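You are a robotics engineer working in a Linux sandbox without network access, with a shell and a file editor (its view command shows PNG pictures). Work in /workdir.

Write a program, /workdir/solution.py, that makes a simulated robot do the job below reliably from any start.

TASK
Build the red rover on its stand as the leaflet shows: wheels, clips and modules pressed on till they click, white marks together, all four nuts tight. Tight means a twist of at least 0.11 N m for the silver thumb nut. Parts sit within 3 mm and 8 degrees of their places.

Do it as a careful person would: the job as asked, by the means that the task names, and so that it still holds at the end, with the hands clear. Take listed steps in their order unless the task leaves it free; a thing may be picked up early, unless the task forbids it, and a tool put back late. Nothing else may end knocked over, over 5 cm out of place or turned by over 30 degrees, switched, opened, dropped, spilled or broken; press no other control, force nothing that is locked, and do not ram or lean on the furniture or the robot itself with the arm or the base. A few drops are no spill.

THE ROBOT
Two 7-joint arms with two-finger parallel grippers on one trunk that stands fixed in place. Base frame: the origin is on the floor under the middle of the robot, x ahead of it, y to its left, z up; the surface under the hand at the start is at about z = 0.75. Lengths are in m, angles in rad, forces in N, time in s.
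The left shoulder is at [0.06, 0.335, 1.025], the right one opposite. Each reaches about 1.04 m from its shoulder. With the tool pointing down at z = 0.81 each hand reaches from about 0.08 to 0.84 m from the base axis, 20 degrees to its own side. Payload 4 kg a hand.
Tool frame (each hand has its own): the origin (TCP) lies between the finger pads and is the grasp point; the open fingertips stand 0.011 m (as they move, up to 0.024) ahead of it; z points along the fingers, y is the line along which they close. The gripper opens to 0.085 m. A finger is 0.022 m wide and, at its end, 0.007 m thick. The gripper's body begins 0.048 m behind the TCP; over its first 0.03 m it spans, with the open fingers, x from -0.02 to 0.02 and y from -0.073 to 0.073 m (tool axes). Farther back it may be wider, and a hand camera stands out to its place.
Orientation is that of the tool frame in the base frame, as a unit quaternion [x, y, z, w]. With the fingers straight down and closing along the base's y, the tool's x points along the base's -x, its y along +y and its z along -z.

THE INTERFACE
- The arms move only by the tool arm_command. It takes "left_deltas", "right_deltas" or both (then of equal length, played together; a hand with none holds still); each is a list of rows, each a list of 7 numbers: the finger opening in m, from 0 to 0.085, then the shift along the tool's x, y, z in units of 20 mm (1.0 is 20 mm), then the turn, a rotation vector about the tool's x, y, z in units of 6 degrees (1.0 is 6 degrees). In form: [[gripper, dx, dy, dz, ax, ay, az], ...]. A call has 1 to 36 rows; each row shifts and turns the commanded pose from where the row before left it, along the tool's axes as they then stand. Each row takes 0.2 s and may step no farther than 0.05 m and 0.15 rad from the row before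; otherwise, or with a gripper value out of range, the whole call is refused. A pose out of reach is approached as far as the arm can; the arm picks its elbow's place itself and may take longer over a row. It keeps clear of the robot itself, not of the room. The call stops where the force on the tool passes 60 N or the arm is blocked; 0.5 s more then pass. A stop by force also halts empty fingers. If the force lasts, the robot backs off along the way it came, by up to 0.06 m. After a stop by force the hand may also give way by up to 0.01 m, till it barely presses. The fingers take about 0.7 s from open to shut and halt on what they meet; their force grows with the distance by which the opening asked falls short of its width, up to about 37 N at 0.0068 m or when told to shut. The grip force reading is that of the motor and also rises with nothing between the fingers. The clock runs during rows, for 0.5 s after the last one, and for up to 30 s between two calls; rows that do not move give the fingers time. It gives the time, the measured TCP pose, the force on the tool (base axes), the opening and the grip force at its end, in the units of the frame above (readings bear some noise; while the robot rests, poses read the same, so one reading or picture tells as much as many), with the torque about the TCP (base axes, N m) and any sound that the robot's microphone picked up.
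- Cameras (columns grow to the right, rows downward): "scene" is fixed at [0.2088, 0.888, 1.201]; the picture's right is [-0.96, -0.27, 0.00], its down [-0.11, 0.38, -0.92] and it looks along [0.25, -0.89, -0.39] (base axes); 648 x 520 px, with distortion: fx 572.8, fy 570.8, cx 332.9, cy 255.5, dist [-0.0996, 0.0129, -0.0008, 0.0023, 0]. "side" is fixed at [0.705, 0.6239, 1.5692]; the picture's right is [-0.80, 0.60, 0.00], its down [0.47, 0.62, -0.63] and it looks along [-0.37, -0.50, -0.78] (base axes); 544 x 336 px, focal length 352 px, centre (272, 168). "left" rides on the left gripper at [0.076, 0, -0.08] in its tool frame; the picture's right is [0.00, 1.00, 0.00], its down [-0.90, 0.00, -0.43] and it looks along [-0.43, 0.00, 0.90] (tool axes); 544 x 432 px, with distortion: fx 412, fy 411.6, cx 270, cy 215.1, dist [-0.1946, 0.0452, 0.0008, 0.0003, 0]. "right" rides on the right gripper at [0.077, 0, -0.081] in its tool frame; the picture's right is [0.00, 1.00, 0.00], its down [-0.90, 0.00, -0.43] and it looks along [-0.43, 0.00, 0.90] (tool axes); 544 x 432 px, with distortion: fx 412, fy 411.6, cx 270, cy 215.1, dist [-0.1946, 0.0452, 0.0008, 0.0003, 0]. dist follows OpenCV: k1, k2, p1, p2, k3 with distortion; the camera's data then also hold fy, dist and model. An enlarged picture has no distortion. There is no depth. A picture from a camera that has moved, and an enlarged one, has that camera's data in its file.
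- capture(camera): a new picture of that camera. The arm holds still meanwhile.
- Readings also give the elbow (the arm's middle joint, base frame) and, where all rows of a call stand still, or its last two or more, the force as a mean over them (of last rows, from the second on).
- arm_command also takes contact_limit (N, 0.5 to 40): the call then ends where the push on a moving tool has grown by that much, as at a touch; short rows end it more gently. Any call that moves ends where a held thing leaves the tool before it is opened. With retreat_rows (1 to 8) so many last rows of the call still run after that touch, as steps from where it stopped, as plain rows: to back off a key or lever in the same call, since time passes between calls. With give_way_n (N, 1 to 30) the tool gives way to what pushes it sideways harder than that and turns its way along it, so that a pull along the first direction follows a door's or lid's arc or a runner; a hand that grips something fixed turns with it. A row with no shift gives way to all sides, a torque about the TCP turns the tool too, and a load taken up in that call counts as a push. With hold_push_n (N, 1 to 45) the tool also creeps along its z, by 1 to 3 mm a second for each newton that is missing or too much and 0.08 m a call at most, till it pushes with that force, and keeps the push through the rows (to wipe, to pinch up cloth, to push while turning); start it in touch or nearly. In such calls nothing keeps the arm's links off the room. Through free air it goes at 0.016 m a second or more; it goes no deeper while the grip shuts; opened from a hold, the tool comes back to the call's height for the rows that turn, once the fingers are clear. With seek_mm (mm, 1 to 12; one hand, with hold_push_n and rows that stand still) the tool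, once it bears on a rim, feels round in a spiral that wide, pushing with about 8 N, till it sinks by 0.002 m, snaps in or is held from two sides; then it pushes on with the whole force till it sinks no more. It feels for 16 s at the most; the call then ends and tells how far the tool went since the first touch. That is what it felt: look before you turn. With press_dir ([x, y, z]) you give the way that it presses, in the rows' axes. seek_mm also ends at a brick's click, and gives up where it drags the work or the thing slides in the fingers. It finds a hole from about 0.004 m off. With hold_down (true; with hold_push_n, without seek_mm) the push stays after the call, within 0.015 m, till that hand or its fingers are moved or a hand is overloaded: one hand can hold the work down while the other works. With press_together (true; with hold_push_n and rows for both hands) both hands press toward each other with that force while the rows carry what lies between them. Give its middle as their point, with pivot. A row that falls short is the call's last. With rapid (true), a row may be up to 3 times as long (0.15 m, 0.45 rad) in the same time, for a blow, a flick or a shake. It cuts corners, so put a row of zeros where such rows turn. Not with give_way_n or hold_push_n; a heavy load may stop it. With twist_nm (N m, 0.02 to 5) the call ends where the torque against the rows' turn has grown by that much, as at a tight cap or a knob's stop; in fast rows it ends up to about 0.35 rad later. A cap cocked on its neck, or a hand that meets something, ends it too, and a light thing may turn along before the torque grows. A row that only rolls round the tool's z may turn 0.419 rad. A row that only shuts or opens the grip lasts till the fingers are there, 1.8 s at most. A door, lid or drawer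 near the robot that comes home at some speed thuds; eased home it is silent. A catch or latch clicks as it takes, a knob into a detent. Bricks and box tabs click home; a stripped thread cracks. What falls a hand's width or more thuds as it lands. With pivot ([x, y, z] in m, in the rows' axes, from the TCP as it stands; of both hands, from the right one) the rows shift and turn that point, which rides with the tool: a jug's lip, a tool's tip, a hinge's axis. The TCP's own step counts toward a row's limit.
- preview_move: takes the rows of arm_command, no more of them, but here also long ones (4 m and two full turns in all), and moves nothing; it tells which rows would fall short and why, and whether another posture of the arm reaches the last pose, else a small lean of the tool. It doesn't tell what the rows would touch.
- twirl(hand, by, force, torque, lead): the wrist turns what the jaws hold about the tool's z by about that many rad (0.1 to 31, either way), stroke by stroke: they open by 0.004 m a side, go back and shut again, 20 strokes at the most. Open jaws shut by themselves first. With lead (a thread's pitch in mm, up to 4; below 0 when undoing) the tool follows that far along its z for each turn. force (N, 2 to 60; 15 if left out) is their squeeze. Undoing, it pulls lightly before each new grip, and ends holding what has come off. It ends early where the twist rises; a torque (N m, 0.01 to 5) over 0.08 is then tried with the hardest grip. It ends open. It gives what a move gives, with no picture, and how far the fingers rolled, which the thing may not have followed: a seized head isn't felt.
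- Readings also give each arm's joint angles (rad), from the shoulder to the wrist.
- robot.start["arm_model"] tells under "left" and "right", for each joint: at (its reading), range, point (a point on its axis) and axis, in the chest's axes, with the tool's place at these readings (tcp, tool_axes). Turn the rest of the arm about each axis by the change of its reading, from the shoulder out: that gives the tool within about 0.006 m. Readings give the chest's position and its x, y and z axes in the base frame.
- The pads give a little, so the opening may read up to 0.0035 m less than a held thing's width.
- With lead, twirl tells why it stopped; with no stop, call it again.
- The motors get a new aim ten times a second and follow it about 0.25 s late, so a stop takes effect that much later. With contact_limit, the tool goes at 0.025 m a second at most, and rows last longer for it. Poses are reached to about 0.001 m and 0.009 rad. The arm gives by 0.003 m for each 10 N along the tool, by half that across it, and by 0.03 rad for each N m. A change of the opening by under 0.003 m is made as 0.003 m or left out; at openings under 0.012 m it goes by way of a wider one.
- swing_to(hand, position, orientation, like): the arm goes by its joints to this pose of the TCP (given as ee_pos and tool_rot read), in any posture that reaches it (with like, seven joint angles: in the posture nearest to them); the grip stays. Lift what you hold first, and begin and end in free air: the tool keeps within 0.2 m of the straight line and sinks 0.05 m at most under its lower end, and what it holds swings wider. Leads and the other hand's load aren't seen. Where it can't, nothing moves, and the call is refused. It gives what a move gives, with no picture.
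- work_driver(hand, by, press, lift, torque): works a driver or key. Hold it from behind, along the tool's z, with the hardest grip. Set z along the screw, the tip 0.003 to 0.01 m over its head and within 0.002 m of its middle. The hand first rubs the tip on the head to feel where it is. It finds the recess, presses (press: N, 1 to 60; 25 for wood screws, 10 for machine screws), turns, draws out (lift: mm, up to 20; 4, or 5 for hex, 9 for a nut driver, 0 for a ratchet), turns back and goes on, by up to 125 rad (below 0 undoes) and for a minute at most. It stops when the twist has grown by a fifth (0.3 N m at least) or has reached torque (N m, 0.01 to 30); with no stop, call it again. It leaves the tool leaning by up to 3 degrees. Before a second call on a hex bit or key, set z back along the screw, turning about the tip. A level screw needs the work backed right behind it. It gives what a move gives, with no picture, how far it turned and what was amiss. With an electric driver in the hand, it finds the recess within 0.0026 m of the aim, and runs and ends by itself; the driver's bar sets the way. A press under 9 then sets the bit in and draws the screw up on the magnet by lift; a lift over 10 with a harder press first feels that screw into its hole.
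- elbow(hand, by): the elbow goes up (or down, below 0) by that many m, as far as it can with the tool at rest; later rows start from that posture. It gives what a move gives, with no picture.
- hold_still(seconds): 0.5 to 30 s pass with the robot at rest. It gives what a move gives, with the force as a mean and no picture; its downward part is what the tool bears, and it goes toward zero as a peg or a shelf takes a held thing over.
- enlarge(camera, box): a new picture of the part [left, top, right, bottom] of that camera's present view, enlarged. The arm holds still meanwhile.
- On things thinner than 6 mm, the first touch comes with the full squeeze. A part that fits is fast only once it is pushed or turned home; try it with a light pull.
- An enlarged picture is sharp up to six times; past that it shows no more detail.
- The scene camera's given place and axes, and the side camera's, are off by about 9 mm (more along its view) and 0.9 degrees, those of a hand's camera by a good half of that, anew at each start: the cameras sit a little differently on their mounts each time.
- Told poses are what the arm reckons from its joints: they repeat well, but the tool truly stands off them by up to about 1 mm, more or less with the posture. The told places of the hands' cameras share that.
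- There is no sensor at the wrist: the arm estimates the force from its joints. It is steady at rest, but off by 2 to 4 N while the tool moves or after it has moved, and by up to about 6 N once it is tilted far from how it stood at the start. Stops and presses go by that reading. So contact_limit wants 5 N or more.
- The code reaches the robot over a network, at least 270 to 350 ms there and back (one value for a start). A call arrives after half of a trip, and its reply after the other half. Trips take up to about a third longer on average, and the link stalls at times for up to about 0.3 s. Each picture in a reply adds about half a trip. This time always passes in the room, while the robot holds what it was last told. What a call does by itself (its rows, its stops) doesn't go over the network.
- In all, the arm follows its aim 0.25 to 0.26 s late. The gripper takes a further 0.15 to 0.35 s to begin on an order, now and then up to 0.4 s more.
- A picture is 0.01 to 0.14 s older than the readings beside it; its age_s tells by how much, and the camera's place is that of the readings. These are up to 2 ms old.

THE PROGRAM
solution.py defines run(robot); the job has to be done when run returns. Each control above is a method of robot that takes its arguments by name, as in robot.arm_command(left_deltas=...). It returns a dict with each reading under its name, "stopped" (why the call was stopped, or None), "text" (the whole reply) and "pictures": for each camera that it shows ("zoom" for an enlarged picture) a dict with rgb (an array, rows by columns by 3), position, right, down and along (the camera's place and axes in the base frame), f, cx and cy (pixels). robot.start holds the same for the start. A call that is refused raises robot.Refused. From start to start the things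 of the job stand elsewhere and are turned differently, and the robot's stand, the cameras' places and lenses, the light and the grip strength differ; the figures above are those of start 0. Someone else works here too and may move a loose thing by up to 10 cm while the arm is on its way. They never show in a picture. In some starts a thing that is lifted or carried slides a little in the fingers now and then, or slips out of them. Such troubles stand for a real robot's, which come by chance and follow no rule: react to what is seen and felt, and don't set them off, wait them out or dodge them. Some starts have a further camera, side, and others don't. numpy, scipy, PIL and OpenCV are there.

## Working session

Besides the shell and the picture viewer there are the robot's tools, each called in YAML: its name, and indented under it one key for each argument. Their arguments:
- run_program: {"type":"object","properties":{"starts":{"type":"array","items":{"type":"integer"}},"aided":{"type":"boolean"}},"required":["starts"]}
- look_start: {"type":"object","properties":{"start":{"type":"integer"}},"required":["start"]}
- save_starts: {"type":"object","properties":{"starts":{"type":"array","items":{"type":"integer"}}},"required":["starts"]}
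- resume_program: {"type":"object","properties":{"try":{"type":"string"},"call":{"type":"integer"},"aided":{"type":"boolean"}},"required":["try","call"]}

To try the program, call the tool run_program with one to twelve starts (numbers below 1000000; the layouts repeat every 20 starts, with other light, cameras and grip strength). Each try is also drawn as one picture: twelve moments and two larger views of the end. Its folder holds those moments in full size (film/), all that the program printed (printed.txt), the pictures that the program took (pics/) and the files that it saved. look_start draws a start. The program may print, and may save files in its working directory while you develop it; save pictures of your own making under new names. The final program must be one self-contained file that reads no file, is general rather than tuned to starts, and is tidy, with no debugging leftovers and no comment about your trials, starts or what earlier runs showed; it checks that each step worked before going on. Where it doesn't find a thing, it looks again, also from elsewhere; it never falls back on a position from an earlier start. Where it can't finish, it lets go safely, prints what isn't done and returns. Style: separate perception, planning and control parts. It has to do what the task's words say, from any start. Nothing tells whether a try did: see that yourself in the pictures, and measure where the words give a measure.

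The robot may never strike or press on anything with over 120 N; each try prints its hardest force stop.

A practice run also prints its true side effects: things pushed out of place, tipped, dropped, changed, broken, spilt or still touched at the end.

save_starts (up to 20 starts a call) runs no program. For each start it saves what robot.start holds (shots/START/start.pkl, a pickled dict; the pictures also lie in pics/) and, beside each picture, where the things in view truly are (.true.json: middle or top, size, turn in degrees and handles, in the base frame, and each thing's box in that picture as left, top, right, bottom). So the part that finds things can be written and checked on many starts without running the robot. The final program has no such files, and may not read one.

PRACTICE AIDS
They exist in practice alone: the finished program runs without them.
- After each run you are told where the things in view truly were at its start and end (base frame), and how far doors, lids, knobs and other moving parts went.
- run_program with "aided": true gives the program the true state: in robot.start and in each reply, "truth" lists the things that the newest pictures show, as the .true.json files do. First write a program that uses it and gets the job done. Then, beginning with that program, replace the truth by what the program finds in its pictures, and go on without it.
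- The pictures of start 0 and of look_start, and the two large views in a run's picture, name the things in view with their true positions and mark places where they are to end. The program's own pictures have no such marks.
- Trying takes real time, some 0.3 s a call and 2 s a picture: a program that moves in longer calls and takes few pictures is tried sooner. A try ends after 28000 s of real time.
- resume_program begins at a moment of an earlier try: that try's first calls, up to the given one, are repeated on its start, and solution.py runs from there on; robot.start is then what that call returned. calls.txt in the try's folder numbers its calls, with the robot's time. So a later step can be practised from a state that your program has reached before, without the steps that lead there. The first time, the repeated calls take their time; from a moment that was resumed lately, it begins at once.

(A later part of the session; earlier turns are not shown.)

```bash
cd /workdir; cat src/d_search.py
```

```text
from c_vision import *


# ======================================================================================
# Perception: finding things on the bench
# ======================================================================================

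LEVEL_FIT = spread([0.01, 0.01, 0.3 * MM], [0.003, 0.003, 0.3])
TILTED_FIT = spread([0.01, 0.01, 0.005], [0.2, 0.2, 0.3])
BELIEVED, SURE = 0.3, 0.45


@dataclass(eq=False)
class Part:
    kind: Kind
    T: np.ndarray = None
    seat: Seat = None
    held: bool = False
    last_seen: np.ndarray = None
    failed_grips: list = field(default_factory=list)

    @property
    def middle(self):
        return apply(self.T, self.kind.solid.middle)

    def lose(self):
        if self.T is not None:
            self.last_seen, self.T = self.middle, None

    def take(self):
        self.lose()
        self.held = True

    def put(self, T):
        self.T, self.held = T, False

    def grudges(self, grips):
        """An extra cost for the grips that are like those which have failed on this part."""
        return sum(1.5 * ((grips.poses[:, :3, :3] * failed[:3, :3]).sum((1, 2)) > 2.9) for failed in self.failed_grips)


class Bench:
    """What is known to stand on the bench, and where."""

    def __init__(self, chassis):
        self.chassis = self.tray = chassis
        self.leaflet = None
        self.parts = [Part(kind) for kind, count in KIT.items() for _ in range(count)]
        self.letdowns = []

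    def ground(self, points):
        """The height of the tray's floor or the bench under these points."""
        local = np.abs(apply(inv(self.tray), points)[..., :2])
        return self.tray[2, 3] + MM * np.where((local < np.array(TRAY_HALF) * MM).all(-1), TRAY_LEVEL, BENCH_LEVEL)

    def fixtures(self):
        return [(CHASSIS, self.chassis), *((solid, self.tray) for solid in TRAY),
                *([] if self.leaflet is None else [(LEAFLET, self.leaflet)]),
                *((part.kind.solid, part.T) for part in self.parts if part.seat)]

    def loose(self, but=None):
        return [part for part in self.parts if part.T is not None and not part.seat and part is not but]

    def things(self, but=None):
        """All solids but the given part's, as (solid, pose) pairs."""
        everything = self.fixtures() + [(part.kind.solid, part.T) for part in self.loose()]
        return [(solid, T) for solid, T in everything if but is None or T is not but.T]

    def top(self):
        """The rover's uppermost plate, as a (solid, pose) pair."""
        decks = [(DECK.solid, part.T) for part in self.parts if part.seat and part.kind is DECK]
        return decks[0] if decks else (CHASSIS, self.chassis)

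    def shift_tray(self, motion):
        """Move the tray with all that is on it."""
        for part in self.parts:
            if part.seat or (part.T is not None and self.off_tray(part.middle) == 0):
                part.T = motion @ part.T
        self.chassis = self.tray = motion @ self.chassis

    def off_tray(self, point):
        return np.linalg.norm(np.maximum(np.abs(apply(inv(self.tray), point)[:2]) - np.array(TRAY_HALF) * MM, 0))

    def doubt(self, kind, T):
        """How much less a find counts for lying far out, or where a close look has shown no such part."""
        middle = apply(T, kind.solid.middle)
        return (0.12 * ramp(self.off_tray(middle), 0.09, 0.2)
                + 0.08 * sum(other is kind and np.linalg.norm(middle - point) < 0.012 for other, point in self.letdowns))

    def filling(self, seat):
        return next((part for part in self.parts if part.seat is seat), None)

    def place_of(self, seat):
        """The pose that a part is to have in this seat."""
        base = self.filling(seat.on).T @ inv(seat.on.T) if seat.on else self.chassis
        return base @ seat.T

    def lattice(self, step):
        """Points on the ground all over the place where parts may lie."""
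        xs, ys = np.arange(-0.35 + step / 2, 0.19, step), np.arange(-0.595 + step / 2, 0.595, step)
        points = apply(self.tray, np.stack(np.meshgrid(xs, ys, 0, indexing="ij"), -1)[:, :, 0])
        points[..., 2] = self.ground(points)
        return points

    def lies_level(self, kind, T):
        """The pose laid flat on the ground, if nothing is near that could prop the part up; else None."""
        rest = min(kind.rests, key=lambda rest: kind.tipped(T, rest))
        up = min((rest @ twin for twin in kind.twins), key=lambda R: -R[2, :3] @ T[2, :3])[2, :3]
        if not kind.fold and abs(up[2]) < 0.99:
            up = np.r_[unit(T[2, :2] + 1e-9) * np.linalg.norm(up[:2]), up[2]]
        R = Rotation.align_vectors([Z], [T[:3, :3] @ up])[0].as_matrix() @ T[:3, :3]
        middle = apply(T, kind.solid.middle)
        flat = pose(middle - R @ kind.solid.middle, R)
        flat[2, 3] += self.ground(middle) - apply(flat, kind.solid.vertices)[:, 2].min()
        lifted = shifted(flat, 0.5 * MM * Z)
        propped = np.ptp(self.ground(apply(flat, kind.solid.vertices))) > 0 or any(
            clearance(kind.solid, lifted, solid, where, MM) < 0.5 * MM for solid, where in self.fixtures())
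        return None if propped or kind.tipped(T, rest) > 0.2 or abs(flat[2, 3] - T[2, 3]) > 0.005 else flat


class Terrain:
    """The height of the ground and the other things on a millimetre grid round a part that lies about at T."""

    TIPS = [rot(angle * DEG * Z) @ X for angle in range(0, 360, 20)]

    def __init__(self, solid, T, bench, others):
        middle, reach = apply(T, solid.middle), solid.radius + 8 * MM
        self.solid, self.corner = solid, middle[:2] - reach
        xs, ys = (np.arange(low, low + 2 * reach, MM) for low in self.corner)
        self.heights = np.float32(bench.ground(np.stack(np.meshgrid(xs, ys, 0, indexing="ij"), -1)[:, :, 0]))
        for other, where in others:
            if other.box_distance(apply(inv(where), [middle]))[0] < reach:
                self.heights = np.maximum(self.heights, other.tops(where, xs, ys))
        self.cloud = solid.skin(max(2 * MM, solid.radius / 25))

    def least_height(self, points, heights):
        cells = np.clip(np.round((points[..., :2] - self.corner) / MM).astype(int), 0, np.array(heights.shape) - 1)
        return (points[..., 2] - heights[cells[..., 0], cells[..., 1]]).min(-1)

    def let_down(self, T):
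        """The pose in which the part comes to rest from T."""
        middle, R = apply(T, self.solid.middle), T[:3, :3]
        for step in np.repeat([5, 2.5, 1], 4) * DEG:
            turns = np.array([R] + [rot(step * axis) @ R for axis in self.TIPS])
            falls = self.least_height(middle + (self.cloud - self.solid.middle) @ turns.transpose(0, 2, 1), self.heights)
            R = turns[np.argmax(falls - 1e-5 * (np.arange(len(turns)) > 0))]
        return pose(middle - falls.max() * Z - R @ self.solid.middle, R)

    def misfit(self, T):
        """How far the part would float or be sunk in at T."""
        points, window = apply(T, self.cloud), np.ones((5, 5))
        return max(0, self.least_height(points, cv2.dilate(self.heights, window)),
                   -self.least_height(points, cv2.erode(self.heights, window)))


def paint_map(views, paint, points, others=()):
    """The mean share of a paint at each point, over the views that show the point."""
    flat = points.reshape(-1, 3)
    total, count = np.zeros((2, len(flat)), np.float32)
    for view in views:
        pixels = view.project(flat)
        shown = np.flatnonzero(view.inside(pixels))
        share = view.paints[paint][tuple(np.round(pixels[shown]).astype(int).T[::-1])] / 255
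        painted = share > 0.1
        seen = np.ones(len(shown), bool)
        seen[painted] = ~view.hidden(flat[shown[painted]], others, slack=-0.02)
        total[shown] += share * seen
        count[shown] += 1
    return (total / np.maximum(count, 1)).reshape(points.shape[:-1])


def peaks(scores, apart, least, most):
    """Indices of the highest local maxima that lie so many cells apart."""
    scores = scores.astype(np.float32)
    tops = np.argwhere((scores >= cv2.dilate(scores, np.ones((2 * apart + 1,) * 2))) & (scores > least))
    return [tuple(top) for top in tops[np.argsort(-scores[tuple(tops.T)])][:most]]


def best_views(views, solid, T, others, most):
    """The views that show a solid at about this place largest and with the least in the way."""
    middle = apply(T, solid.middle)
    probes = middle + min(solid.radius, 0.05) * np.array([0 * X, X, -X, Y, -Y])
    near = [view for view in views if view.inside(view.project(probes)).sum() >= 3]
    worths = [view.shows(probes, others).mean() ** 3 * view.scale(middle) * unit(view.eye - middle)[2] for view in near]
    return [near[i] for i in np.argsort(worths)[::-1][:most] if worths[i] > 0.15 * max(worths)]


def sweep(solid, T, view, offsets):
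    """How well a view bears out a solid at each of these level offsets from T."""
    outline = outline_of(solid, T, view, most=70)
    if len(outline.points) < 12:
        return np.zeros(offsets.shape[:-1])
    level = offsets[..., :2].astype(np.float32)

    def slopes(points):
        return np.stack([view.project(points + 5e-3 * axis) - view.project(points - 5e-3 * axis) for axis in (X, Y)]) / 1e-2

    middle = apply(T, solid.middle)
    drift = (view.project(middle + offsets) - view.project(middle) + 0.5).astype(np.float32)

    def gather(maps, layers, world):
        pixels, skew = view.project(world).astype(np.float32), (slopes(world) - slopes(middle[None])).astype(np.float32)
        u, v = (np.clip((level @ skew[..., k] + pixels[:, k] + drift[..., k, None]).astype(np.int32), 0, view.size[k] - 1)
                for k in (0, 1))
        return maps.ravel()[(layers * view.size[1] + v) * view.size[0] + u] * np.float32(1 / 255)

    world, _, normals = outline.project(T, view)
    bins = np.round(np.arctan2(normals[:, 1], normals[:, 0]) / math.pi * EDGE_BINS).astype(int) % EDGE_BINS
    scores = gather(view.edge_maps, bins, world) @ (outline.weights / outline.weights.sum())
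    points, paints, _ = face_points(solid, T, view, across=7)
    if len(points):
        scores = scores * (0.25 + 0.75 * gather(view.paints, paints, apply(T, points)).mean(-1))
    return scores


def guesses(solid, poses, views, radius, pixel):
    """Slide each pose over the level, as far as `radius`: (score, pose) at the best places."""
    line = np.arange(-math.ceil(radius / pixel), math.ceil(radius / pixel) + 1) * pixel
    offsets = np.stack(np.meshgrid(line, line, 0), -1)[:, :, 0]
    found = []
    for T in poses:
        scores = np.mean([sweep(solid, T, view.coarse(T[:3, 3], pixel), offsets) for view in views], 0)
        found += [(scores[at], shifted(T, offsets[at])) for at in peaks(scores, 4, 0.05, 3)]
    return found


def best_of(fits):
    """The (score, pose) pair with the highest score."""
    return max(fits, key=lambda pair: pair[0], default=(0, None))


def distinct(found, solid, most):
    """The best of the (score, pose) pairs that are not much alike."""
    kept = []
    for score, T in sorted(found, key=lambda pair: -pair[0]):
        corners = apply(T, [solid.low, solid.high])
        if all(np.abs(corners - apply(other, [solid.low, solid.high])).max() > 0.3 * solid.radius for _, other in kept):
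            kept.append((score, T))
            if len(kept) == most:
                break
    return kept


def red_spot(views):
    """Roughly where the red chassis stands: the reddest patch of its size on the bench."""
    step = 0.005
    points = np.stack(np.meshgrid(np.arange(0.15, 0.9, step), np.arange(-0.6, 0.6, step), 0.78, indexing="ij"), -1)[:, :, 0]
    shares = paint_map(views, RED, points)
    scores = cv2.GaussianBlur(shares, (0, 0), 0.045 / step) - cv2.GaussianBlur(shares, (0, 0), 0.12 / step)
    return points[np.unravel_index(scores.argmax(), scores.shape)]


def find_chassis(view, middle):
    poses = [pose(middle, rot(yaw * Z)) for yaw in np.arange(0, 360, 6) * DEG]
    fits = [fit_pose(CHASSIS, T, [view], spread(0.02, [0.01, 0.01, 0.2]), 0.008)
            for _, T in distinct(guesses(CHASSIS, poses, [view], 0.07, 0.003), CHASSIS, 4)]
    return best_of((support(CHASSIS, T, view)[0], T) for T in fits)


def find_leaflet(views, bench):
    """The leaflet's pose: it stands behind the tray and faces the robot."""
    foot = bench.tray @ pose([-0.2, 0, BENCH_LEVEL * MM])
    views = best_views(views, LEAFLET_SHEET, foot, (), 5)
    poses = [foot @ pose([0, y, 0], rot(yaw * Z)) for yaw in np.arange(-16, 17, 2) * DEG for y in (-0.12, 0, 0.12)]
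    fits = [fit_pose(LEAFLET_SHEET, T, views, LEVEL_FIT, 0.012)
            for _, T in distinct(guesses(LEAFLET_SHEET, poses, views[:2], 0.07, 0.005), LEAFLET_SHEET, 3)]
    return best_of((joint_support(LEAFLET_SHEET, T, views), T) for T in fits)


def settle(kind, T, views, bench, others, reach):
    """Fit a part that lies about at T to the views: (support, pose)."""
    def fitted(start, prior, *reaches):
        for length in reaches:
            start = fit_pose(kind.solid, start, views, prior, length, others, most=200)
        return start

    flat = bench.lies_level(kind, T)
    fits = [] if flat is None else [fitted(flat, LEVEL_FIT, reach)]
    if fits and bench.lies_level(kind, fits[0]) is not None:
        return joint_support(kind.solid, fits[0], views, others), fits[0]
    terrain = Terrain(kind.solid, T, bench, bench.things())
    fits += [fitted(start, TILTED_FIT, reach, reach / 2) for start in (T, terrain.let_down(T))]
    doubts = [0.3 * ramp(terrain.misfit(T), 3 * MM, 7 * MM) + 0.04 * (T is not fits[0] or flat is None) for T in fits]
    return best_of((joint_support(kind.solid, T, views, others) - doubt, T) for T, doubt in zip(fits, doubts))


def beside(T):
    """Poses round T, for a fit that may have stuck next to the true one."""
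    return [shifted(T, rot(angle * DEG * Z) @ X * 4 * MM) for angle in range(0, 360, 60)]


def likely_spots(kind, views, bench, others, centre, radius):
    """Points on the ground where a part of this kind may lie, and how far round them to look."""
    if kind.paint in HUES:
        step, reach = 0.004, 0.018
        points = bench.lattice(step)
        shares = paint_map(views, kind.paint, points + (0.026 if kind is DECK else 0.014) * Z, others)
        shares = cv2.GaussianBlur(shares, (0, 0), min(kind.solid.radius, 0.035) / 4 / step)
        spots = [points[at] for at in peaks(shares, 4, 0.04, 10)]
    else:
        reach = 0.036
        spots = bench.lattice(0.07).swapaxes(0, 1).reshape(-1, 3)
    return [spot for spot in spots if np.linalg.norm((spot - centre)[:2]) < radius + reach], reach


def overlaps(solid, T, other, where):
    """Whether two placed solids would have to be in the same place."""
    middle = apply(inv(where) @ T, [solid.middle])
    return (clearance(solid, T, other, where, MM) < -2 * MM or other.distance(middle)[0] < 0
            or np.linalg.norm(middle - other.middle) < 0.8 * (solid.high - solid.low).min())


def apart(fits, solid, others, most):
    """The best of the (score, pose) pairs that overlap neither each other nor the other things."""
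    kept = []
    for score, T in sorted(fits, key=lambda pair: -pair[0]):
        taken = others + [(solid, other) for _, other in kept]
        if len(kept) < most and not any(overlaps(solid, T, *other) for other in taken):
            kept.append((score, T))
    return kept


def find_parts(kind, count, views, bench, centre=None, radius=1.0, any_rest=False):
    """Up to `count` parts of a kind, other than those already known: (support, pose) pairs."""
    solid, others = kind.solid, bench.things()
    tall = [(other, T) for other, T in others if other not in TRAY]
    pixel = max(solid.radius / (30 if kind is DECK else 16), 1.2 * MM)
    rests = kind.rests if any_rest else kind.rests[:len(kind.ups)]
    poses = [T for rest in rests for T in kind.turns_of(rest, min(15 * DEG, 3.2 * pixel / solid.radius))]
    spots, reach = likely_spots(kind, views, bench, tall, bench.tray[:3, 3] if centre is None else centre, radius)
    found = []
    for spot in spots:
        spot = spot + (0.008 * Z if kind is DECK else 0)
        seeing = best_views(views, solid, shifted(poses[0], spot), tall, 2 if len(poses) > 4 else 4)
        if seeing:
            found += distinct(guesses(solid, [shifted(T, spot) for T in poses], seeing, reach, pixel), solid, 5)

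    def judged(T):
        seeing = best_views(views, solid, T, tall, 4)
        score, T = settle(kind, T, seeing, bench, tall, 2.5 * pixel) if seeing else (0, T)
        return score - bench.doubt(kind, T), T

    fits, kept, candidates = [], [], distinct(found, solid, 12 + 12 * count)
    while candidates and (len(kept) < count or kept[-1][0] < SURE):
        fits += [judged(T) for _, T in candidates[:6 + 2 * count]]
        kept, candidates = apart(fits, solid, tall, count), candidates[6 + 2 * count:]
    return apart(fits + [judged(start) for _, T in kept for start in beside(T)], solid, tall, count)


def sight(kind, T, view, bench, others):
    """Fit a part that should lie at T, or else the other way round, to a close picture: (support, pose)."""
    def fitted(start):
        flat = bench.lies_level(kind, start)
        prior = spread(1.5 * MM, 0.06) if flat is None else spread([3 * MM, 3 * MM, 0.5 * MM], [0.003, 0.003, 0.1])
        found = fit_pose(kind.solid, start if flat is None else flat, [view], prior, 3 * MM, others)
        return support(kind.solid, found, view, others)[0], found

    score, found = fitted(T)
    rivals = [found, *beside(T), *([found @ turn(math.pi * Z)] if kind.fold == 1 and found[2, 2] > 0.9 else [])]
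    rival, elsewhere = best_of(map(fitted, rivals))
    return (rival, elsewhere) if rival > score + 0.02 else (score, found)


def sight_held(kind, T, view, tool):
    """Fit a part in the fingers, between which it can only slide and turn: (support, pose).

    It is taken to have stayed at T unless the picture clearly says otherwise.
    """
    def edge_length(where):
        return outline_of(kind.shaded, where, view, most=4000).weights.sum() + 1

    def fitted(start, slide, angle, reach):
        prior = spread([slide, 0.4 * MM, slide], [0.012, angle, 0.012], tool[:3, :3])
        found = fit_pose(kind.shaded, start, [view], prior, reach)
        return support(kind.shaded, found, view)[0] * min(1, 1.1 * edge_length(found) / edge_length(T)), found

    score, steady = fitted(T, 0.6 * MM, 0.03, 2 * MM)
    middle = apply(T, kind.solid.middle)
    if score > SURE and np.linalg.norm(apply(steady, kind.solid.middle) - middle) < MM:
        return score, steady
    slides = [shifted(T, -drop * Z) for drop in np.arange(0, 13, 3) * MM]
    starts = [pose(tool[:3, 3], rot(angle * DEG * tool[:3, 1])) @ shifted(slid, -tool[:3, 3])
              for slid in slides for angle in (0, -10, 10, -22, 22)]
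    best, moved = best_of(fitted(start, 2 * MM, 0.1, 2.5 * MM) for start in starts)
    return (best, moved) if best > max(score + 0.05, BELIEVED) else (score, steady)


def seen_in_seat(seat, views, bench, others, raised=0.0):
    """Fit a part to the views in its seat, or so far out of it: (support, pose)."""
    start = shifted(bench.place_of(seat), -raised * bench.chassis[:3, :3] @ seat.way)
    T = fit_pose(seat.kind.solid, start, views, spread(MM, 0.02), 2.5 * MM, others)
    return joint_support(seat.kind.shaded, T, views, others), T


def slide_of(solid, T, views, others):
    """The level motion by which a solid has left T, if the views clearly show one."""
    fitted, prior = T, spread([0.005, 0.005, 0.8 * MM], [0.002, 0.002, 0.006])
    for reach in (7 * MM, 2 * MM):
        fitted = fit_pose(solid, fitted, views, prior, reach, others, most=600)
    motion = pose(fitted[:3, 3] * (1, 1, 0), rot(wrap(heading(fitted) - heading(T)) * Z)) @ pose(T[:3, 3] * (-1, -1, 0))
    slid = np.linalg.norm(apply(motion @ T, solid.vertices) - apply(T, solid.vertices), axis=1).max()
    clear = joint_support(solid, fitted, views, others) > max(BELIEVED, joint_support(solid, T, views, others) + 0.08)
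    return motion if clear and slid > 2 * MM else np.eye(4)


def tray_motion(views, bench):
    solid, T = bench.top()
    return slide_of(solid, T, views, [(other, where) for other, where in bench.things() if other is not solid])


def seen_seat(seat, goal, view, bench, in_hand):
    """The goal of a part, shifted to where this picture shows its seat to be."""
    def all_but(T):
        return [(solid, where) for solid, where in bench.things() if where is not T or solid in TRAY] + in_hand

    nominal = min((bench.place_of(seat) @ twin for twin in seat.kind.twins), key=lambda twin: gap_between(twin, goal)[1])
    motion = goal @ inv(nominal)
    solid, T = bench.top()
    motion = slide_of(solid, motion @ T, [view], all_but(T)) @ motion
    base = bench.filling(seat.on) if seat.on else None
    solid, T = (base.kind.solid, base.T) if base else (CHASSIS, bench.chassis)
    return fit_pose(solid, motion @ T, [view], spread(0.8 * MM, 0.003), 2 * MM, all_but(T), most=600) @ inv(T) @ nominal
```

```bash
cd /workdir; cat src/f_grips.py
```

```text
from e_kinematics import *


# ======================================================================================
# Planning: grips, and which part goes where next
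# ======================================================================================

HOVER = 0.075
STEEPEST_TILT = 62 * DEG
APPROACH_GAPS = {6 * MM: 0.0, 3 * MM: 0.5}
RELEASE_GAPS = {4 * MM: 0.0, 2.5 * MM: 0.2}
TWIRL_GAPS = {4.5 * MM: 0.0}
RUN_UP = 4 * MM
GOOD_ENOUGH, DETOUR = 2.0, 2.5


def room_cost(rooms):
    return np.where(rooms < 1, np.inf, np.interp(rooms, [1, 2, 4, 7, 12], [1.5, 0.7, 0.25, 0.08, 0]))


class Grips:
    """Ways to hold a part: tool poses in its frame, the widths held and how poor each hold is.

    Grips of one family differ only in where the pads sit.
    """

    def __init__(self, poses, widths, costs, families):
        self.poses, self.widths, self.costs, self.families = map(np.array, (poses, widths, costs, families))

    @classmethod
    @functools.cache
    def of(cls, kind):
        rows = []
        for family, ((axis, *spans), angle) in enumerate(itertools.product(kind.faces, np.arange(0, 360, 15) * DEG)):
            closing, (u, v) = np.eye(3)[axis], np.delete(np.eye(3), axis, 0)
            ahead = math.cos(angle) * u + math.sin(angle) * v
            width = np.ptp(spans[axis]) * MM
            for tip, cost in cls.pad_places(spans, closing, ahead, kind):
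                for sign in (-1, 1):
                    R = np.c_[cross(sign * closing, ahead), sign * closing, ahead]
                    rows.append((pose(tip - fingertip(width) * ahead, R), width, cost, 2 * family + (sign > 0)))
        return cls(*zip(*rows))

    @staticmethod
    def pad_places(spans, closing, ahead, kind):
        """Where the middle of the fingertips may stand on a pair of faces, and how poor a hold that is."""
        lines = [np.linspace(*span, 1 if across else 15) * MM for span, across in zip(spans, closing)]
        middle, aside = np.mean(spans, 1) * MM, cross(closing, ahead)
        patch = np.stack(np.meshgrid(*lines), -1).reshape(-1, 3) - middle
        along, across = patch @ ahead, patch @ aside
        tips = np.arange(along.min() + 4 * MM, min(along.max() + 4 * MM, along.min() + 30 * MM), 2.5 * MM)
        reach = int(np.abs(across).max() / (5 * MM))
        places = np.array(list(itertools.product(tips, 4 * MM * np.arange(-reach, reach + 1))))
        inset = np.minimum(places[:, :1] - along, PAD_HALF_WIDTH - np.abs(across - places[:, 1:]))
        covered = (inset > 0).sum(1) + 1e-9
        centres = (inset > 0) @ patch / covered[:, None]
        costs = (1.5 * ramp(inset.max(1), 7 * MM, 3 * MM) ** 2 + (1 - covered / covered.max()) ** 2
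                 + 0.5 * (np.linalg.norm(centres * (1 - closing), axis=1) / 0.02) ** 2 + (places[:, 1] / 0.025) ** 2)
        return [(middle + tip * ahead + offset * aside, cost)
                for (tip, offset), cost, bite in zip(places, costs, inset.max(1)) if bite > 3.5 * MM and cost < 2.2]


class Holds:
    """How well each arm can hold a part at one pose by each grip; worked out on demand."""

    def __init__(self, kind, T, relief, chains, gaps, seat=None, berth=None):
        self.kind, self.relief, self.chains, self.gaps = kind, relief, chains, gaps
        self.seat, self.berth, self.grips = seat, berth, Grips.of(kind)
        self.T, self.poses = T, T @ kind.twins
        self.tools = self.poses[:, None] @ self.grips.poses
        self.possible = (self.tools[..., 2, 2] < -math.cos(STEEPEST_TILT)) & (np.abs(self.tools[..., 2, 1]) < 0.6)
        self.screwed = seat is not None and seat.fixing == SCREWED
        if self.screwed:
            self.possible &= (self.grips.poses[:, 2, 2] < -0.99) & (np.hypot(*self.grips.poses[:, :2, 3].T) < 2 * MM)
        self.pending = self.possible.copy()
        self.costs = np.full((len(chains), *self.possible.shape), np.inf)
        self.openings = np.zeros(self.possible.shape)

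    def fit_costs(self, tools, width):
        """The cost of the tight places round the hand at these poses, and the best opening for each."""
        itself = Relief([(self.kind.solid, self.T)])
        rooms = self.relief.hand_room(width, tools)
        if self.seat is not None and self.seat.sideways:
            entries = tools.copy()
            entries[:, :3, 3] -= (self.T @ inv(self.seat.T))[:3, :3] @ self.seat.way * (self.seat.depth + RUN_UP)
            rooms = np.minimum(rooms, self.relief.hand_room(width, entries))
        costs, openings = np.full(len(tools), np.inf), np.zeros(len(tools))
        for gap, penalty in self.gaps.items():
            opening = min(FULLY_OPEN, width + 2 * gap)
            left = np.flatnonzero(room_cost(rooms) + penalty < costs)
            trial = room_cost(np.minimum(rooms[left], self.relief.hand_room(opening, tools[left]))) + penalty
            left, trial = left[trial < costs[left]], trial[trial < costs[left]]
            free = itself.hand_room(opening, tools[left]) >= 1
            costs[left[free]], openings[left[free]] = trial[free], opening
        return costs, openings

    def best(self, wanted):
        """For each arm and each wanted grip, the least cost over the part's like turns."""
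        for width in np.unique(self.grips.widths[(self.pending & wanted).any(0)]):
            chosen = self.pending & wanted & (self.grips.widths == width)
            fits = np.full(chosen.shape, np.inf)
            fits[chosen], self.openings[chosen] = self.fit_costs(self.tools[chosen], width)
            self.pending &= ~chosen
            if self.screwed:
                fits[:] = fits.max(0)
            if self.berth is not None:
                fits[chosen] += room_cost(self.berth.hand_room(width, self.tools[chosen]))
            chosen &= np.isfinite(fits)
            tools = self.tools[chosen]
            lean = 0.6 * (np.arccos(np.minimum(1, -tools[:, 2, 2])) / (45 * DEG)) ** 2 + 4 * tools[:, 2, 1] ** 2
            for costs, chain in zip(self.costs, self.chains):
                crossing = (self.seat is not None and self.seat.steadied) & (tools[:, 1, 2] * chain.side > 0.25)
                costs[chosen] = fits[chosen] + lean + np.where(crossing, np.inf, self.strains(chain, chosen))
        return np.where(wanted, self.costs.min(1), np.inf)

    def strains(self, chain, chosen):
        """The arm's strain at and over the chosen holds; one of each family stands for the rest."""
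        twins, grips = np.nonzero(chosen)
        _, first, member = np.unique(np.c_[twins, self.grips.families[grips]], axis=0,
                                     return_index=True, return_inverse=True)
        tools = self.tools[twins[first], grips[first]]
        strain = chain.solve(tools)[1]
        tools[:, 2, 3] += HOVER
        within = np.isfinite(strain)
        strain[within] = np.maximum(strain[within], chain.solve(tools[within])[1])
        return strain[member.ravel()]

    def shortlist(self):
        """The few best usable grips of each family."""
        totals = self.best(self.possible.any(0)).min(0) + self.grips.costs
        listed = np.zeros(len(totals), bool)
        for family in np.unique(self.grips.families[np.isfinite(totals)]):
            members = np.flatnonzero((self.grips.families == family) & np.isfinite(totals))
            listed[members[np.argsort(totals[members])[:4]]] = True
        return listed

    @property
    def choice(self):
        """In how many ways the part can be held."""
        return len(np.unique(self.grips.families[self.shortlist]))


@dataclass(eq=False)
class Move:
    """One arm takes a part by one grip from `start` to `goal`, which is a seat or a free spot."""
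    cost: float = math.inf
    part: Part = None
    hand: int = 0
    grip: np.ndarray = None
    width: float = 0.0
    openings: tuple = ()
    start: np.ndarray = None
    goal: np.ndarray = None
    seat: Seat = None


def cheapest(moves):
    return min(moves, key=lambda move: move.cost, default=Move())


class Planner:
    def __init__(self, bench, chains):
        self.bench, self.chains = bench, chains

    def relief(self, things):
        return Relief([(TRAY_FLOOR, self.bench.tray), *things], self.bench.tray[2, 3] + BENCH_LEVEL * MM)

    def taking(self, part, T, relief):
        return Holds(part.kind, T, relief, self.chains, APPROACH_GAPS)

    def leaving(self, part, T, relief):
        return Holds(part.kind, T, relief, self.chains, RELEASE_GAPS)

    def seating(self, seat, relief):
        gaps = TWIRL_GAPS if seat.fixing == SCREWED else RELEASE_GAPS
        berth = Relief([(HELPER_BERTH, self.bench.chassis)]) if seat.steadied and not seat.sideways else None
        return Holds(seat.kind, self.bench.place_of(seat), relief, self.chains, gaps, seat, berth)

    @staticmethod
    def transfer(part, source, target, wanted=True):
        """The best move from one set of holds to another."""
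        wanted = wanted & source.possible.any(0) & target.possible.any(0)
        totals = source.best(wanted) + source.grips.costs
        totals = totals + target.best(wanted & np.isfinite(totals).any(0)) + part.grudges(source.grips)
        hand, grip = np.unravel_index(totals.argmin(), totals.shape)
        a, b = (holds.costs[hand, :, grip].argmin() for holds in (source, target))
        return Move(totals[hand, grip], part, hand, source.grips.poses[grip], source.grips.widths[grip],
                    (source.openings[a, grip], target.openings[b, grip]), source.poses[a], target.poses[b], target.seat)

    def free_spots(self, kind, relief):
        """Level places with room round them, the best first."""
        points = self.bench.lattice(0.01)
        local = apply(inv(self.bench.tray), points)
        cells = np.clip(np.round(points[..., :2] / MM).astype(int) - relief.corner, 0, relief.size - 1)
        free = ((relief.layers[-2][cells[..., 0], cells[..., 1]] < points[..., 2] + (relief.MARGINS[-2] + 1) * MM)
                & (local[..., 0] < BENCH_FRONT * MM - 0.03) & (np.abs(local[..., 1]) > 0.12))
        room = 0.01 * cv2.distanceTransform(np.pad(free, 1).astype(np.uint8), cv2.DIST_L2, 5)[1:-1, 1:-1]
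        merit = np.minimum(room, 0.08) + 0.1 - 0.12 * np.linalg.norm(local[..., :2] * (1.5, 1), axis=-1)
        return [points[at] for at in peaks(merit * (room > kind.solid.radius + 0.005), 4, 0, 7)]

    def resting_poses(self, kind, spot):
        """Poses in which the part could be left at a spot, each with the cost of its unsteadiness."""
        for rest in kind.rests:
            rolls = not kind.fold and abs(rest[2, 2]) < 0.99
            for T in kind.turns_of(rest, 30 * DEG):
                yield shifted(T, spot), 1.5 if rolls else 0.3 * (rest @ np.r_[kind.solid.middle, 1])[2] / 0.015

    def set_aside(self, part, source, relief, spot, onward):
        """The best move to a spot, counting what `onward` says that the rest of the way from there costs."""
        moves = []
        for T, unsteady in self.resting_poses(part.kind, spot):
            move = self.transfer(part, source, self.leaving(part, T, relief), source.shortlist)
            if move.cost < math.inf:
                move.cost += DETOUR + unsteady + onward(T)
                moves.append(move)
        return cheapest(moves)

    def staged(self, part, source, target, relief):
        """The first of two moves that bring the part to its seat."""
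        best = Move()
        for spot in self.free_spots(part.kind, relief) if source.shortlist.any() and target.shortlist.any() else ():
            best = cheapest([best, self.set_aside(part, source, relief, spot, lambda T: self.transfer(
                part, self.taking(part, T, relief), target, target.shortlist).cost)])
            if best.cost < DETOUR + 2.5 * GOOD_ENOUGH:
                break
        return best

    def righting(self, part, source, relief):
        """A move that brings an overturned part nearer to its usual way of lying."""
        def overturned(T):
            return part.kind.tipped(T, part.kind.rests[0])

        def onward(T):
            return overturned(T) if overturned(T) < overturned(part.T) - 30 * DEG else math.inf

        return cheapest(self.set_aside(part, source, relief, spot, onward) for spot in self.free_spots(part.kind, relief)[:3])

    def freeing(self, part, source, relief):
        """A move out of a tight place, to where the part can be gripped in more ways."""
        def onward(T):
            choice = self.taking(part, T, relief).choice
            return 40 / choice if choice > 1.2 * source.choice else math.inf

        return cheapest(self.set_aside(part, source, relief, spot, onward) for spot in self.free_spots(part.kind, relief)[:2])

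    def in_the_way(self, part, T, tools=(), opening=FULLY_OPEN):
        """The loose parts that hinder this part at T, or the hand at these poses."""
        near = [other for other in self.bench.loose(part) if np.linalg.norm(other.middle - T[:3, 3]) < 0.3]
        reliefs = [Relief([(other.kind.solid, other.T)]) for other in near]
        return [other for other, relief in zip(near, reliefs) if any(relief.hand_room(opening, tools) < 2)
                or relief.room(part.kind.solid.skin(4 * MM), T)[0] < 2]

    def seat_blockers(self, part, seat):
        goal = self.bench.place_of(seat)
        entry = shifted(goal, -self.bench.chassis[:3, :3] @ seat.way * (seat.depth + RUN_UP))
        return self.in_the_way(part, goal) + self.in_the_way(part, entry)

    def toward(self, seats, surroundings):
        """The best move toward filling one of the seats, among the things that `surroundings` gives for a part."""
        best, tried = Move(), []
        for part in self.bench.loose():
            fitting = [seat for seat in seats if seat.kind is part.kind and not self.seat_blockers(part, seat)]
            if fitting:
                relief = self.relief([*surroundings(part), (LEAFLET_BERTH, self.bench.leaflet)])
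                source = self.taking(part, part.T, relief)
            for seat in fitting:
                target = self.seating(seat, relief)
                tried.append((part, source, target, relief))
                best = cheapest([best, self.transfer(part, source, target)])
                if best.cost < GOOD_ENOUGH:
                    return best
        for attempt in tried:
            if best.cost > DETOUR + 2.5 * GOOD_ENOUGH:
                best = cheapest([best, self.staged(*attempt)])
        for last_resort in (self.righting, self.freeing):
            if best.cost == math.inf:
                best = cheapest(last_resort(part, source, relief) for part, source, _, relief in tried if source.choice)
        return best

    def clearing(self, seats):
        """A move that takes away a loose part which hinders the filling of a seat."""
        blockers = [other for seat in seats for part in self.bench.loose() if part.kind is seat.kind
                    for other in self.seat_blockers(part, seat)]
        wish = self.toward(seats, lambda part: self.bench.fixtures())
        if wish.cost < math.inf:
            for T, opening in zip((wish.start, wish.goal), wish.openings):
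                blockers += self.in_the_way(wish.part, T, [T @ wish.grip], opening)
        for other in dict.fromkeys(blockers):
            relief = self.relief([*self.bench.things(but=other), (LEAFLET_BERTH, self.bench.leaflet)])
            source = self.taking(other, other.T, relief)
            for spot in self.free_spots(other.kind, relief):
                if all(np.linalg.norm(spot - point) > 0.12 for point in (other.middle, self.bench.chassis[:3, 3])):
                    move = self.set_aside(other, source, relief, spot, lambda T: other.kind.tipped(T, other.T))
                    if move.cost < math.inf:
                        return move
        return Move()

    def holding_pose(self, chain, other_hand):
        """Where shut fingertips can bear on the rover's rear, leaning away from the other hand; None if nowhere."""
        point = apply(self.bench.top()[1], CONTROLLER_SEAT * MM * X)
        leans = [rot(tilt * DEG * cross(Z, unit([back, chain.side, 0]))) for tilt in (15, 27) for back in (0, 1, 3)]
        tools = np.array([backed_off(pose(point, lean @ upright_tool(yaw * DEG)), fingertip(0))
                          for lean in leans for yaw in range(0, 360, 30)])
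        rooms = self.relief(self.bench.things()).hand_room(0, [shifted(T, 0.009 * Z) for T in tools])
        costs = room_cost(rooms) + np.maximum(chain.solve(tools)[1], chain.solve([shifted(T, HOVER * Z) for T in tools])[1])
        for index in np.flatnonzero(np.isfinite(costs)):
            cloud = apply(tools[index], np.vstack([BODY_CLOUD, finger_cloud(0)])[::9])
            cloud = np.vstack([cloud, cloud + HOVER * Z])
            gap = min(solid.distance(apply(inv(T), cloud)).min() for solid, T in other_hand)
            costs[index] += room_cost(gap / (8 * MM) - 1)
        return tools[costs.argmin()] if np.isfinite(costs.min()) else None

    def next_move(self, seats):
        move = self.toward(seats, lambda part: self.bench.things(but=part))
        return move if move.cost < math.inf else self.clearing(seats)
```

```bash
cd /workdir; cat src/b_models.py
```

```text
from a_base import *


# ======================================================================================
# Models: the gripper, the kit and the leaflet's steps (lengths in mm)
# ======================================================================================

BARE, RED, YELLOW, BLUE, ORANGE, GREEN, CYAN, BLACK, WHITE, STEEL, GREY, HOLE = range(12)

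PAD_HALF_WIDTH = 11 * MM
PAD_LENGTH = 37 * MM
FULLY_OPEN = 0.085
CAMERA_IN_TOOL = pose([0.0768, 0, -0.0815], rot(-0.4448 * Y) @ rot(90 * DEG * Z))


def fingertip(opening):
    """How far the fingertips stand ahead of the TCP at this opening."""
    return math.sqrt(0.05715 ** 2 - (opening / 2 - 0.0058) ** 2) - 0.03285


def finger_pieces(opening):
    w, tip = opening / 2 / MM, fingertip(opening) / MM
    joint = (60.5 + 7.5 * min(1.0, w / 28), -61 - 27 * (w / 42.5) ** 1.1)
    links = [(w + 1, tip - 38, 13.5), (w + 15, tip - 38, 13.5), (w + 27, tip - 41, 13.5), (w + 31, tip - 49, 18),
             (w + 1, tip - 50, 18), (*joint, 19.5), (joint[0] - 8, joint[1] - 8, 19.5), (6, -78, 19.5)]
    pieces = []
    for s in (-1, 1):
        pieces += [box((-11, 11), (s * w, s * (w + 7.3)), (tip - 38, tip), BLACK),
                   box((-8.5, 8.5), (s * (w + 7), s * (w + 13.5)), (tip - 40, tip - 6), BLACK),
                   (np.array([(e * x, s * y, z) for y, z, x in links for e in (-1, 1)]), BLACK)]
    return pieces


@functools.cache
def fingers(opening_mm):
    return Solid(finger_pieces(opening_mm * MM))


def open_pad_pieces():
    """The pads of the open hand as its camera sees them."""
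    corner = [(6 + 5 * math.cos(a), 6.05 + 5 * math.sin(a)) for a in np.arange(0, 91, 22.5) * DEG]
    profile = [(side * x, z) for x, z in [(11, -26.5), *corner] for side in (-1, 1)]
    return [(np.array([(x, side * y, z) for x, z in profile for y in span]), paint)
            for span, paint in (((42.83, 44.3), BLACK), ((44.3, 49.4), GREY)) for side in (-1, 1)]


OPEN_PADS = Solid(open_pad_pieces())
PAD_LINKS = Solid([box((-14, 12), (s * 36, s * 60), (-45, -27.5), BLACK) for s in (-1, 1)])
PALM = Solid([
    (np.array([(e * x, s * y, z) for x, y, z in ((20, 18, -48), (20, 42, -78), (20, 42, -102))
               for e in (-1, 1) for s in (-1, 1)], float), BLACK),
    disc(39, (-135, -97), BLACK, sides=10),
    box((-55, -30), (-30, 30), (-119, -81), BLACK),
    (np.array([(x, y, z) for x, z in ((98, -102), (86, -77), (60, -89), (73, -115), (36, -123), (36, -110))
               for y in (-15, 15)], float), BLACK),
    box((30, 80), (-48, 48), (-166, -131), WHITE)])
WRIST = Solid([disc(50, (-355, -133), WHITE, sides=10)])

LEAD_IN = (1.45, 1.55)
STUDS = [(x, y) for x in (-86, 86) for y in (-48, 48)]
MOTOR_SEAT, CLIP_SEAT, AXLE = (-33.5, 46, 11.2), (-36, 46, 0), (-55, 66, 11.2)
BATTERY_SEAT, LINE_SEAT = 22, 82
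CONTROLLER_SEAT, BEACON_SEAT, SONAR_SEAT = -52, 42, 83
SPACER_LENGTH, DECK_THICKNESS, STUD_HEIGHT = 42, 4, 54.4
TRAY_HALF, TRAY_LEVEL, BENCH_LEVEL, BENCH_FRONT, STAND_FRONT = (140, 420), -25.4, -30.4, 183, 49


def mark(x, half_y, top):
    return box(x, (-half_y, half_y), (top - 0.3, top + 0.2), WHITE)


def chassis_pieces():
    pieces = [box((-100, 100), (-63, 63), (-4, 0), RED, 0.5), mark((92.4, 96.7), 6.1, 0)]
    pieces += socket(BATTERY_SEAT, 34.4, 17.4, 2.4, 6.9, LEAD_IN, BLACK)
    pieces += socket(LINE_SEAT, 6.4, 22.4, 2.4, 5.9, LEAD_IN, BLACK)
    x, y, _ = MOTOR_SEAT
    for side, end in itertools.product((-1, 1), repeat=2):
        pieces.append(wall(0, x + end * 33, x + end * 35.9, (side * (y - 12.4), side * (y + 12.4)), 8.6, LEAD_IN, BLACK))
        pieces += [wall(1, side * y + end * 9.8, side * y + end * 12.4, span, 5.7, LEAD_IN, BLACK)
                   for span in ((x - 33, -42.9), (-29.1, -13.1))]
    for at in STUDS:
        pieces += [disc(2.35, (0, 41.2), GREY, at=(*at, 0), sides=16),
                   lathe([(2.5, 41.2), (2.5, 52.7), (1.5, STUD_HEIGHT)], STEEL, at=(*at, 0), sides=16)]
    return pieces


def motor_pieces():
    at = (AXLE[0] - MOTOR_SEAT[0], 0, 0)
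    return [box((-32.5, 4.6), (-11.2, 11.2), (-9.5, 9.5), YELLOW, 2),
            box((4.5, 9.5), (-11.2, 11.2), (-9.5, 9.5), YELLOW, 1.1),
            box((9.5, 27.5), (-10.4, 10.4), (-8.6, 8.6), STEEL, 3.8),
            box((27.5, 32.5), (-11.2, 11.2), (-9.5, 9.5), BLACK, 1.1),
            disc(4.6, (9.5, 19.6), WHITE, at=at, sides=16),
            lathe([(2.7, 19.6), (2.7, 28.4), (1.7, 29.5)], WHITE, at=at, sides=16)]


def clip_pieces():
    legs = [wall(1, s * 9.8, s * 12.8, (-6, 6), 0, (1.25, 2), BLUE, foot=-23)[0] * (1, 1, -1) for s in (-1, 1)]
    return [box((-6, 6), (-12.8, 12.8), (23, 28), BLUE, 1.1)] + [(leg, BLUE) for leg in legs]


def wheel_pieces():
    return [lathe([(26, 0), (28.1, 2.4), (28.1, 19.6), (26, 22)], BLACK, sides=32),
            disc(20, (-0.02, 22.02), YELLOW, sides=32)]


def battery_pieces():
    return [box((-34, 34), (-17, 17), (0, 22), BLACK), box((-25, 25), (-14, 14), (21, 22.1), CYAN)]


def line_sensor_pieces():
    return [box((-6, 6), (-22, 22), (0, 10.5), BLACK), box((-8, 8), (-24, 24), (10.5, 12.5), GREEN),
            mark((3.5, 7.8), 7, 12.5)] + [
            box((-5.6, 1.6), (y - 3.6, y + 3.6), (12.5, 16.3), BLUE, 0.7) for y in (-15, 0, 15)]


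def spacer_pieces():
    return [disc(6.5, (0, SPACER_LENGTH), WHITE), disc(2.9, (-0.02, SPACER_LENGTH + 0.02), HOLE, sides=16)]


def nut_pieces():
    return [disc(6, (0, 5), STEEL), disc(11, (5, 14), STEEL), disc(2.8, (-0.02, 14.02), HOLE, sides=16)]


def deck_pieces():
    pieces = [box((-100, 100), (-63, 63), (-DECK_THICKNESS, 0), BLACK), box((-7, 7), (-25, 25), (0, 20), ORANGE, 2.9),
              mark((92.2, 96.5), 6.1, 0), mark((-27.7, -23.4), 6.1, 0),
              disc(13.1, (0, 6), GREY, at=(BEACON_SEAT, 0, 0))]
    pieces += socket(CONTROLLER_SEAT, 20.4, 25.4, 2.4, 6, LEAD_IN, GREY)
    pieces += socket(SONAR_SEAT, 5.4, 18.4, 2.4, 6, LEAD_IN, GREY)
    return pieces + [disc(3.7, (-1, 0.02), HOLE, at=(*at, 0), sides=16) for at in STUDS]


def beacon_pieces():
    return [disc(10, (0, 10.5), BLACK), lathe([(10, 10.5), (10, 26), (8.4, 30.5), (3.6, 33.7)], ORANGE)]


def sonar_pieces():
    pieces = [box((-5, 5), (-18, 18), (0, 8), BLACK), box((-5, 3), (-22.5, 22.5), (8, 29), BLUE, 1.2),
              mark((-1, 3.1), 7, 29)]
    for y in (-13, 13):
        pieces += [disc(8.05, (3, 12), STEEL, at=(0, y, 18.8), axis=0, sides=16),
                   disc(6.55, (3, 12.1), BLACK, at=(0, y, 18.8), axis=0, sides=16)]
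    return pieces


def controller_pieces():
    return [box((-20, 20), (-25, 25), (0, 10.4), BLACK), box((-22, 22), (-27.5, 27.5), (10.4, 12), BLUE),
            box((-9, 5), (-7, 7), (12, 14), BLACK), box((-21.5, -10.5), (9, 21), (12, 18), STEEL, 0.8),
            mark((17.1, 21.2), 7, 12)]


def tray_groups():
    """The tray's rim, rails, pegs and holder and the stand, in the frame of the chassis."""
    (x, y), floor = TRAY_HALF, TRAY_LEVEL
    rims = [[box(*spans, (BENCH_LEVEL, floor + 4), GREY)] for s in (-1, 1)
            for spans in (((s * (x - 3), s * x), (-y, y)), ((-x, x), (s * (y - 3), s * y)))]
    rails = [box((-75, 75), (at - 4, at + 4), (floor, floor + 11), GREY) for at in (295, 365)]
    pegs = [disc(2.4, (floor, floor + 11), BLACK, at=(*at, 0), sides=8)
            for at in itertools.product((-100.5, -48.5), (-335, -285))]
    holder = [(points + (0, 232, floor), paint) for points, paint in socket(107.6, 6, 19, 2, 4, (0.5, 0.5), GREY)]
    stand = [box((-100, 100), (-63, 63), (floor, -4), BLACK)]
    for s in (-1, 1):
        stand += [box((s * 100.5, s * 107), span, (floor, -1), BLACK) for span in ((-41, -19), (19, 41))]
        stand += [box(span, (s * 63.5, s * 69), (floor, -1), BLACK) for span in ((-99, -81), (31, 49))]
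    return [*rims, rails, pegs, holder, stand]


def leaflet_pieces():
    sheet = [(x, y, z) for y in (-210, 210) for x, z in ((0, 5), (-3, 3), (-149, 265), (-152, 263))]
    prop = [(x, y, z) for y in (-170, 170) for x, z in ((-3, 0), (-130, 225), (-190, 0))]
    return [(np.array(sheet, float), WHITE), (np.array(prop, float), WHITE)]


CHASSIS = Solid(chassis_pieces())
TRAY = [Solid(group) for group in tray_groups()]
TRAY_FLOOR = Solid([box(*((-half, half) for half in TRAY_HALF), (BENCH_LEVEL, TRAY_LEVEL), GREY)])
LEAFLET = Solid(leaflet_pieces())
LEAFLET_BERTH = Solid([(np.vstack([points + 12 * np.array(way) for way in itertools.product((-1, 1), repeat=3)]), paint)
                       for points, paint in leaflet_pieces()])
HELPER_BERTH = Solid([box((-200, -10), (-150, 150), (60, 400), BARE)])
LEAFLET_SHEET = Solid(leaflet_pieces()[:1])


@dataclass(eq=False)
class Kind:
    """A sort of part.

    `paint` is the colour to look for, `fold` the number of its like turns about its z (0: any),
    `ups` those of its axes that usually point up, and each of `faces` a pair of sides to grip:
    the axis across them and their spans along x, y and z (mm).
    """
    name: str
    pieces: list
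    paint: int
    fold: int
    ups: list
    faces: list
    two_ended: bool = False

    def __post_init__(self):
        self.solid = Solid(self.pieces)
        self.shaded = Solid([(points, GREY if paint == WHITE else paint) for points, paint in self.pieces])

    def twins(self):
        """The moves that leave the part as it was."""
        count = self.fold or 24
        turns = [turn(Z * 2 * math.pi * k / count) for k in range(count)]
        flip = pose(2 * self.solid.middle * Z, rot(math.pi * Y))
        return np.array(turns + [T @ flip for T in turns if self.two_ended])

    def tipped(self, A, B):
        """The least angle between the part's up at pose A and at pose B."""
        if not self.fold:
            a, b = (math.acos(np.clip(T[2, 2], -1, 1)) for T in (A, B))
            return min(abs(a - b), abs(math.pi - a - b) if self.two_ended else math.pi)
        return math.acos(np.clip(((A @ self.twins)[:, 2, :3] @ B[2, :3]).max(), -1, 1))

    def rests(self):
        """The poses in which the part can lie on the level z = 0, the usual ones first."""
        hull = ConvexHull(self.solid.vertices)
        volumes = [ConvexHull(points).volume for points, _ in self.pieces]
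        centre = np.average([points.mean(0) for points, _ in self.pieces], 0, volumes) * MM
        normals, depths = hull.equations[:, :3], -(hull.equations @ np.r_[centre, 1])
        feet = centre + normals * depths[:, None]
        steady = (feet @ normals.T + hull.equations[:, 3]).max(1) < 1e-6
        rests = []
        for up in [*self.ups, *-normals[steady][np.argsort(depths[steady])]]:
            R = Rotation.align_vectors([Z], [up])[0].as_matrix()
            T = pose(-(R @ self.solid.middle) * (1, 1, 0) - Z * (self.solid.vertices @ R[2]).min(), R)
            bears = np.ptp(self.solid.vertices[apply(T, self.solid.vertices)[:, 2] < 0.3 * MM] @ R[:2].T, axis=0)
            if all(self.tipped(T, other) > 20 * DEG for other in rests) and (
                    len(rests) < len(self.ups) or not self.fold or bears.min() > 4 * MM):
                rests.append(T)
        return rests

    def turns_of(self, rest, step):
        """The rest, turned on the level into each of its unlike positions."""
        like = sum(np.allclose((rest @ twin)[2, :3], rest[2, :3], atol=0.02) for twin in self.twins)
        count = 1 if not self.fold and abs(rest[2, 2]) > 0.99 else round(2 * math.pi / like / step)
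        return [turn(Z * 2 * math.pi * k / like / count) @ rest for k in range(count)]


MOTOR = Kind("motor", motor_pieces(), YELLOW, 1, [Z],
             [(0, (-32.5, 32.5), (-9.5, 9.5), (-8, 8)), (1, (-30, 9), (-11.2, 11.2), (-7.5, 7.5)),
              (2, (-14, 9), (-9.5, 9.5), (-9.5, 9.5))])
CLIP = Kind("clip", clip_pieces(), BLUE, 2, [X, Z],
            [(1, (-6, 6), (-12.8, 12.8), (4, 27)), (0, (-6, 6), (-12, 12), (23, 27)), (2, (-6, 6), (11, 12.8), (0, 28)),
             (2, (-6, 6), (-12.8, -11), (0, 28))])
WHEEL = Kind("wheel", wheel_pieces(), YELLOW, 0, [Z],
             [(1, (-1, 1), (-28.1, 28.1), (2, 20)), (2, (-25, 25), (-8, 8), (0, 22))])
LINE_SENSOR = Kind("line sensor", line_sensor_pieces(), BLUE, 1, [Z],
                   [(0, (-8, 8), (-22, 22), (10.5, 12.5)), (1, (-8, 8), (-24, 24), (10.5, 12.5))])
BATTERY = Kind("battery", battery_pieces(), CYAN, 2, [Z], [(axis, (-34, 34), (-17, 17), (0, 22)) for axis in range(3)])
SPACER = Kind("spacer", spacer_pieces(), WHITE, 0, [Z],
              [(1, (-1, 1), (-6.5, 6.5), (0, SPACER_LENGTH)), (2, (-5, 5), (-4, 4), (0, SPACER_LENGTH))], two_ended=True)
DECK = Kind("deck", deck_pieces(), ORANGE, 1, [Z],
            [(0, (-7, 7), (-22, 22), (3, 17)), (1, (-4, 4), (-25, 25), (3, 17))])
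NUT = Kind("nut", nut_pieces(), STEEL, 0, [Z], [(1, (-1, 1), (-11, 11), (5, 14))])
BEACON = Kind("beacon", beacon_pieces(), ORANGE, 0, [Z, X],
              [(1, (-1, 1), (-10, 10), (0, 26)), (2, (-2, 2), (-2, 2), (0, 33.7))])
SONAR = Kind("sonar", sonar_pieces(), BLUE, 1, [X, Z],
             [(1, (-4, 2), (-22.5, 22.5), (9, 28)), (1, (-4, 12), (-22, 22), (16, 22)),
              (0, (-5, 12), (-9, 9), (13, 25)), (2, (-4, 2), (-17, 17), (0, 29))])
CONTROLLER = Kind("controller", controller_pieces(), BLUE, 1, [Z],
                  [(axis, (-22, 22), (-27.5, 27.5), (10.4, 12)) for axis in range(2)])
KIT = {DECK: 1, WHEEL: 2, BATTERY: 1, MOTOR: 2, CONTROLLER: 1, LINE_SENSOR: 1, SONAR: 1, BEACON: 1,
       CLIP: 2, SPACER: 4, NUT: 4}
LAID, PRESSED, SCREWED = "laid", "pressed", "screwed"


class Seat:
    """A part's place on the chassis: it goes in `depth` mm along `way`, into the part in seat `on`, if any.

    A seat is `steadied` where a push on it would shift the stand or tip the chassis over the stand's front.
    """

    def __init__(self, kind, at, depth, fixing, rotation=None, way=-Z, on=None):
        self.kind, self.fixing, self.way, self.on = kind, fixing, way, on
        self.T, self.depth = pose(np.array(at) * MM, rotation), depth * MM
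        self.sideways = way[2] > -0.5
        self.steadied = self.sideways or at[0] > STAND_FRONT


def leaflet_steps():
    """The seats that each step of the leaflet fills."""
    sides = [(np.array([1, side, 1]), rot(-side * 90 * DEG * X)) for side in (-1, 1)]
    level = SPACER_LENGTH + DECK_THICKNESS
    motors = [Seat(MOTOR, MOTOR_SEAT * mirror, 8.6, LAID, outward) for mirror, outward in sides]
    deck = Seat(DECK, (0, 0, level), STUD_HEIGHT - SPACER_LENGTH, LAID)
    return [motors,
            [Seat(CLIP, CLIP_SEAT * mirror, 22.4, PRESSED) for mirror, _ in sides],
            [Seat(WHEEL, AXLE * mirror, 10, PRESSED, outward, -outward[:, 2], motor)
             for (mirror, outward), motor in zip(sides, motors)],
            [Seat(LINE_SENSOR, (LINE_SEAT, 0, 0), 6, PRESSED), Seat(BATTERY, (BATTERY_SEAT, 0, 0), 7, LAID)],
            [Seat(SPACER, (*at, 0), STUD_HEIGHT, LAID) for at in STUDS],
            [deck],
            [Seat(NUT, (*at, level), STUD_HEIGHT - level, SCREWED) for at in STUDS],
            *([Seat(kind, (x, 0, level), 6, PRESSED, on=deck)]
              for kind, x in ((BEACON, BEACON_SEAT), (SONAR, SONAR_SEAT), (CONTROLLER, CONTROLLER_SEAT)))]
```

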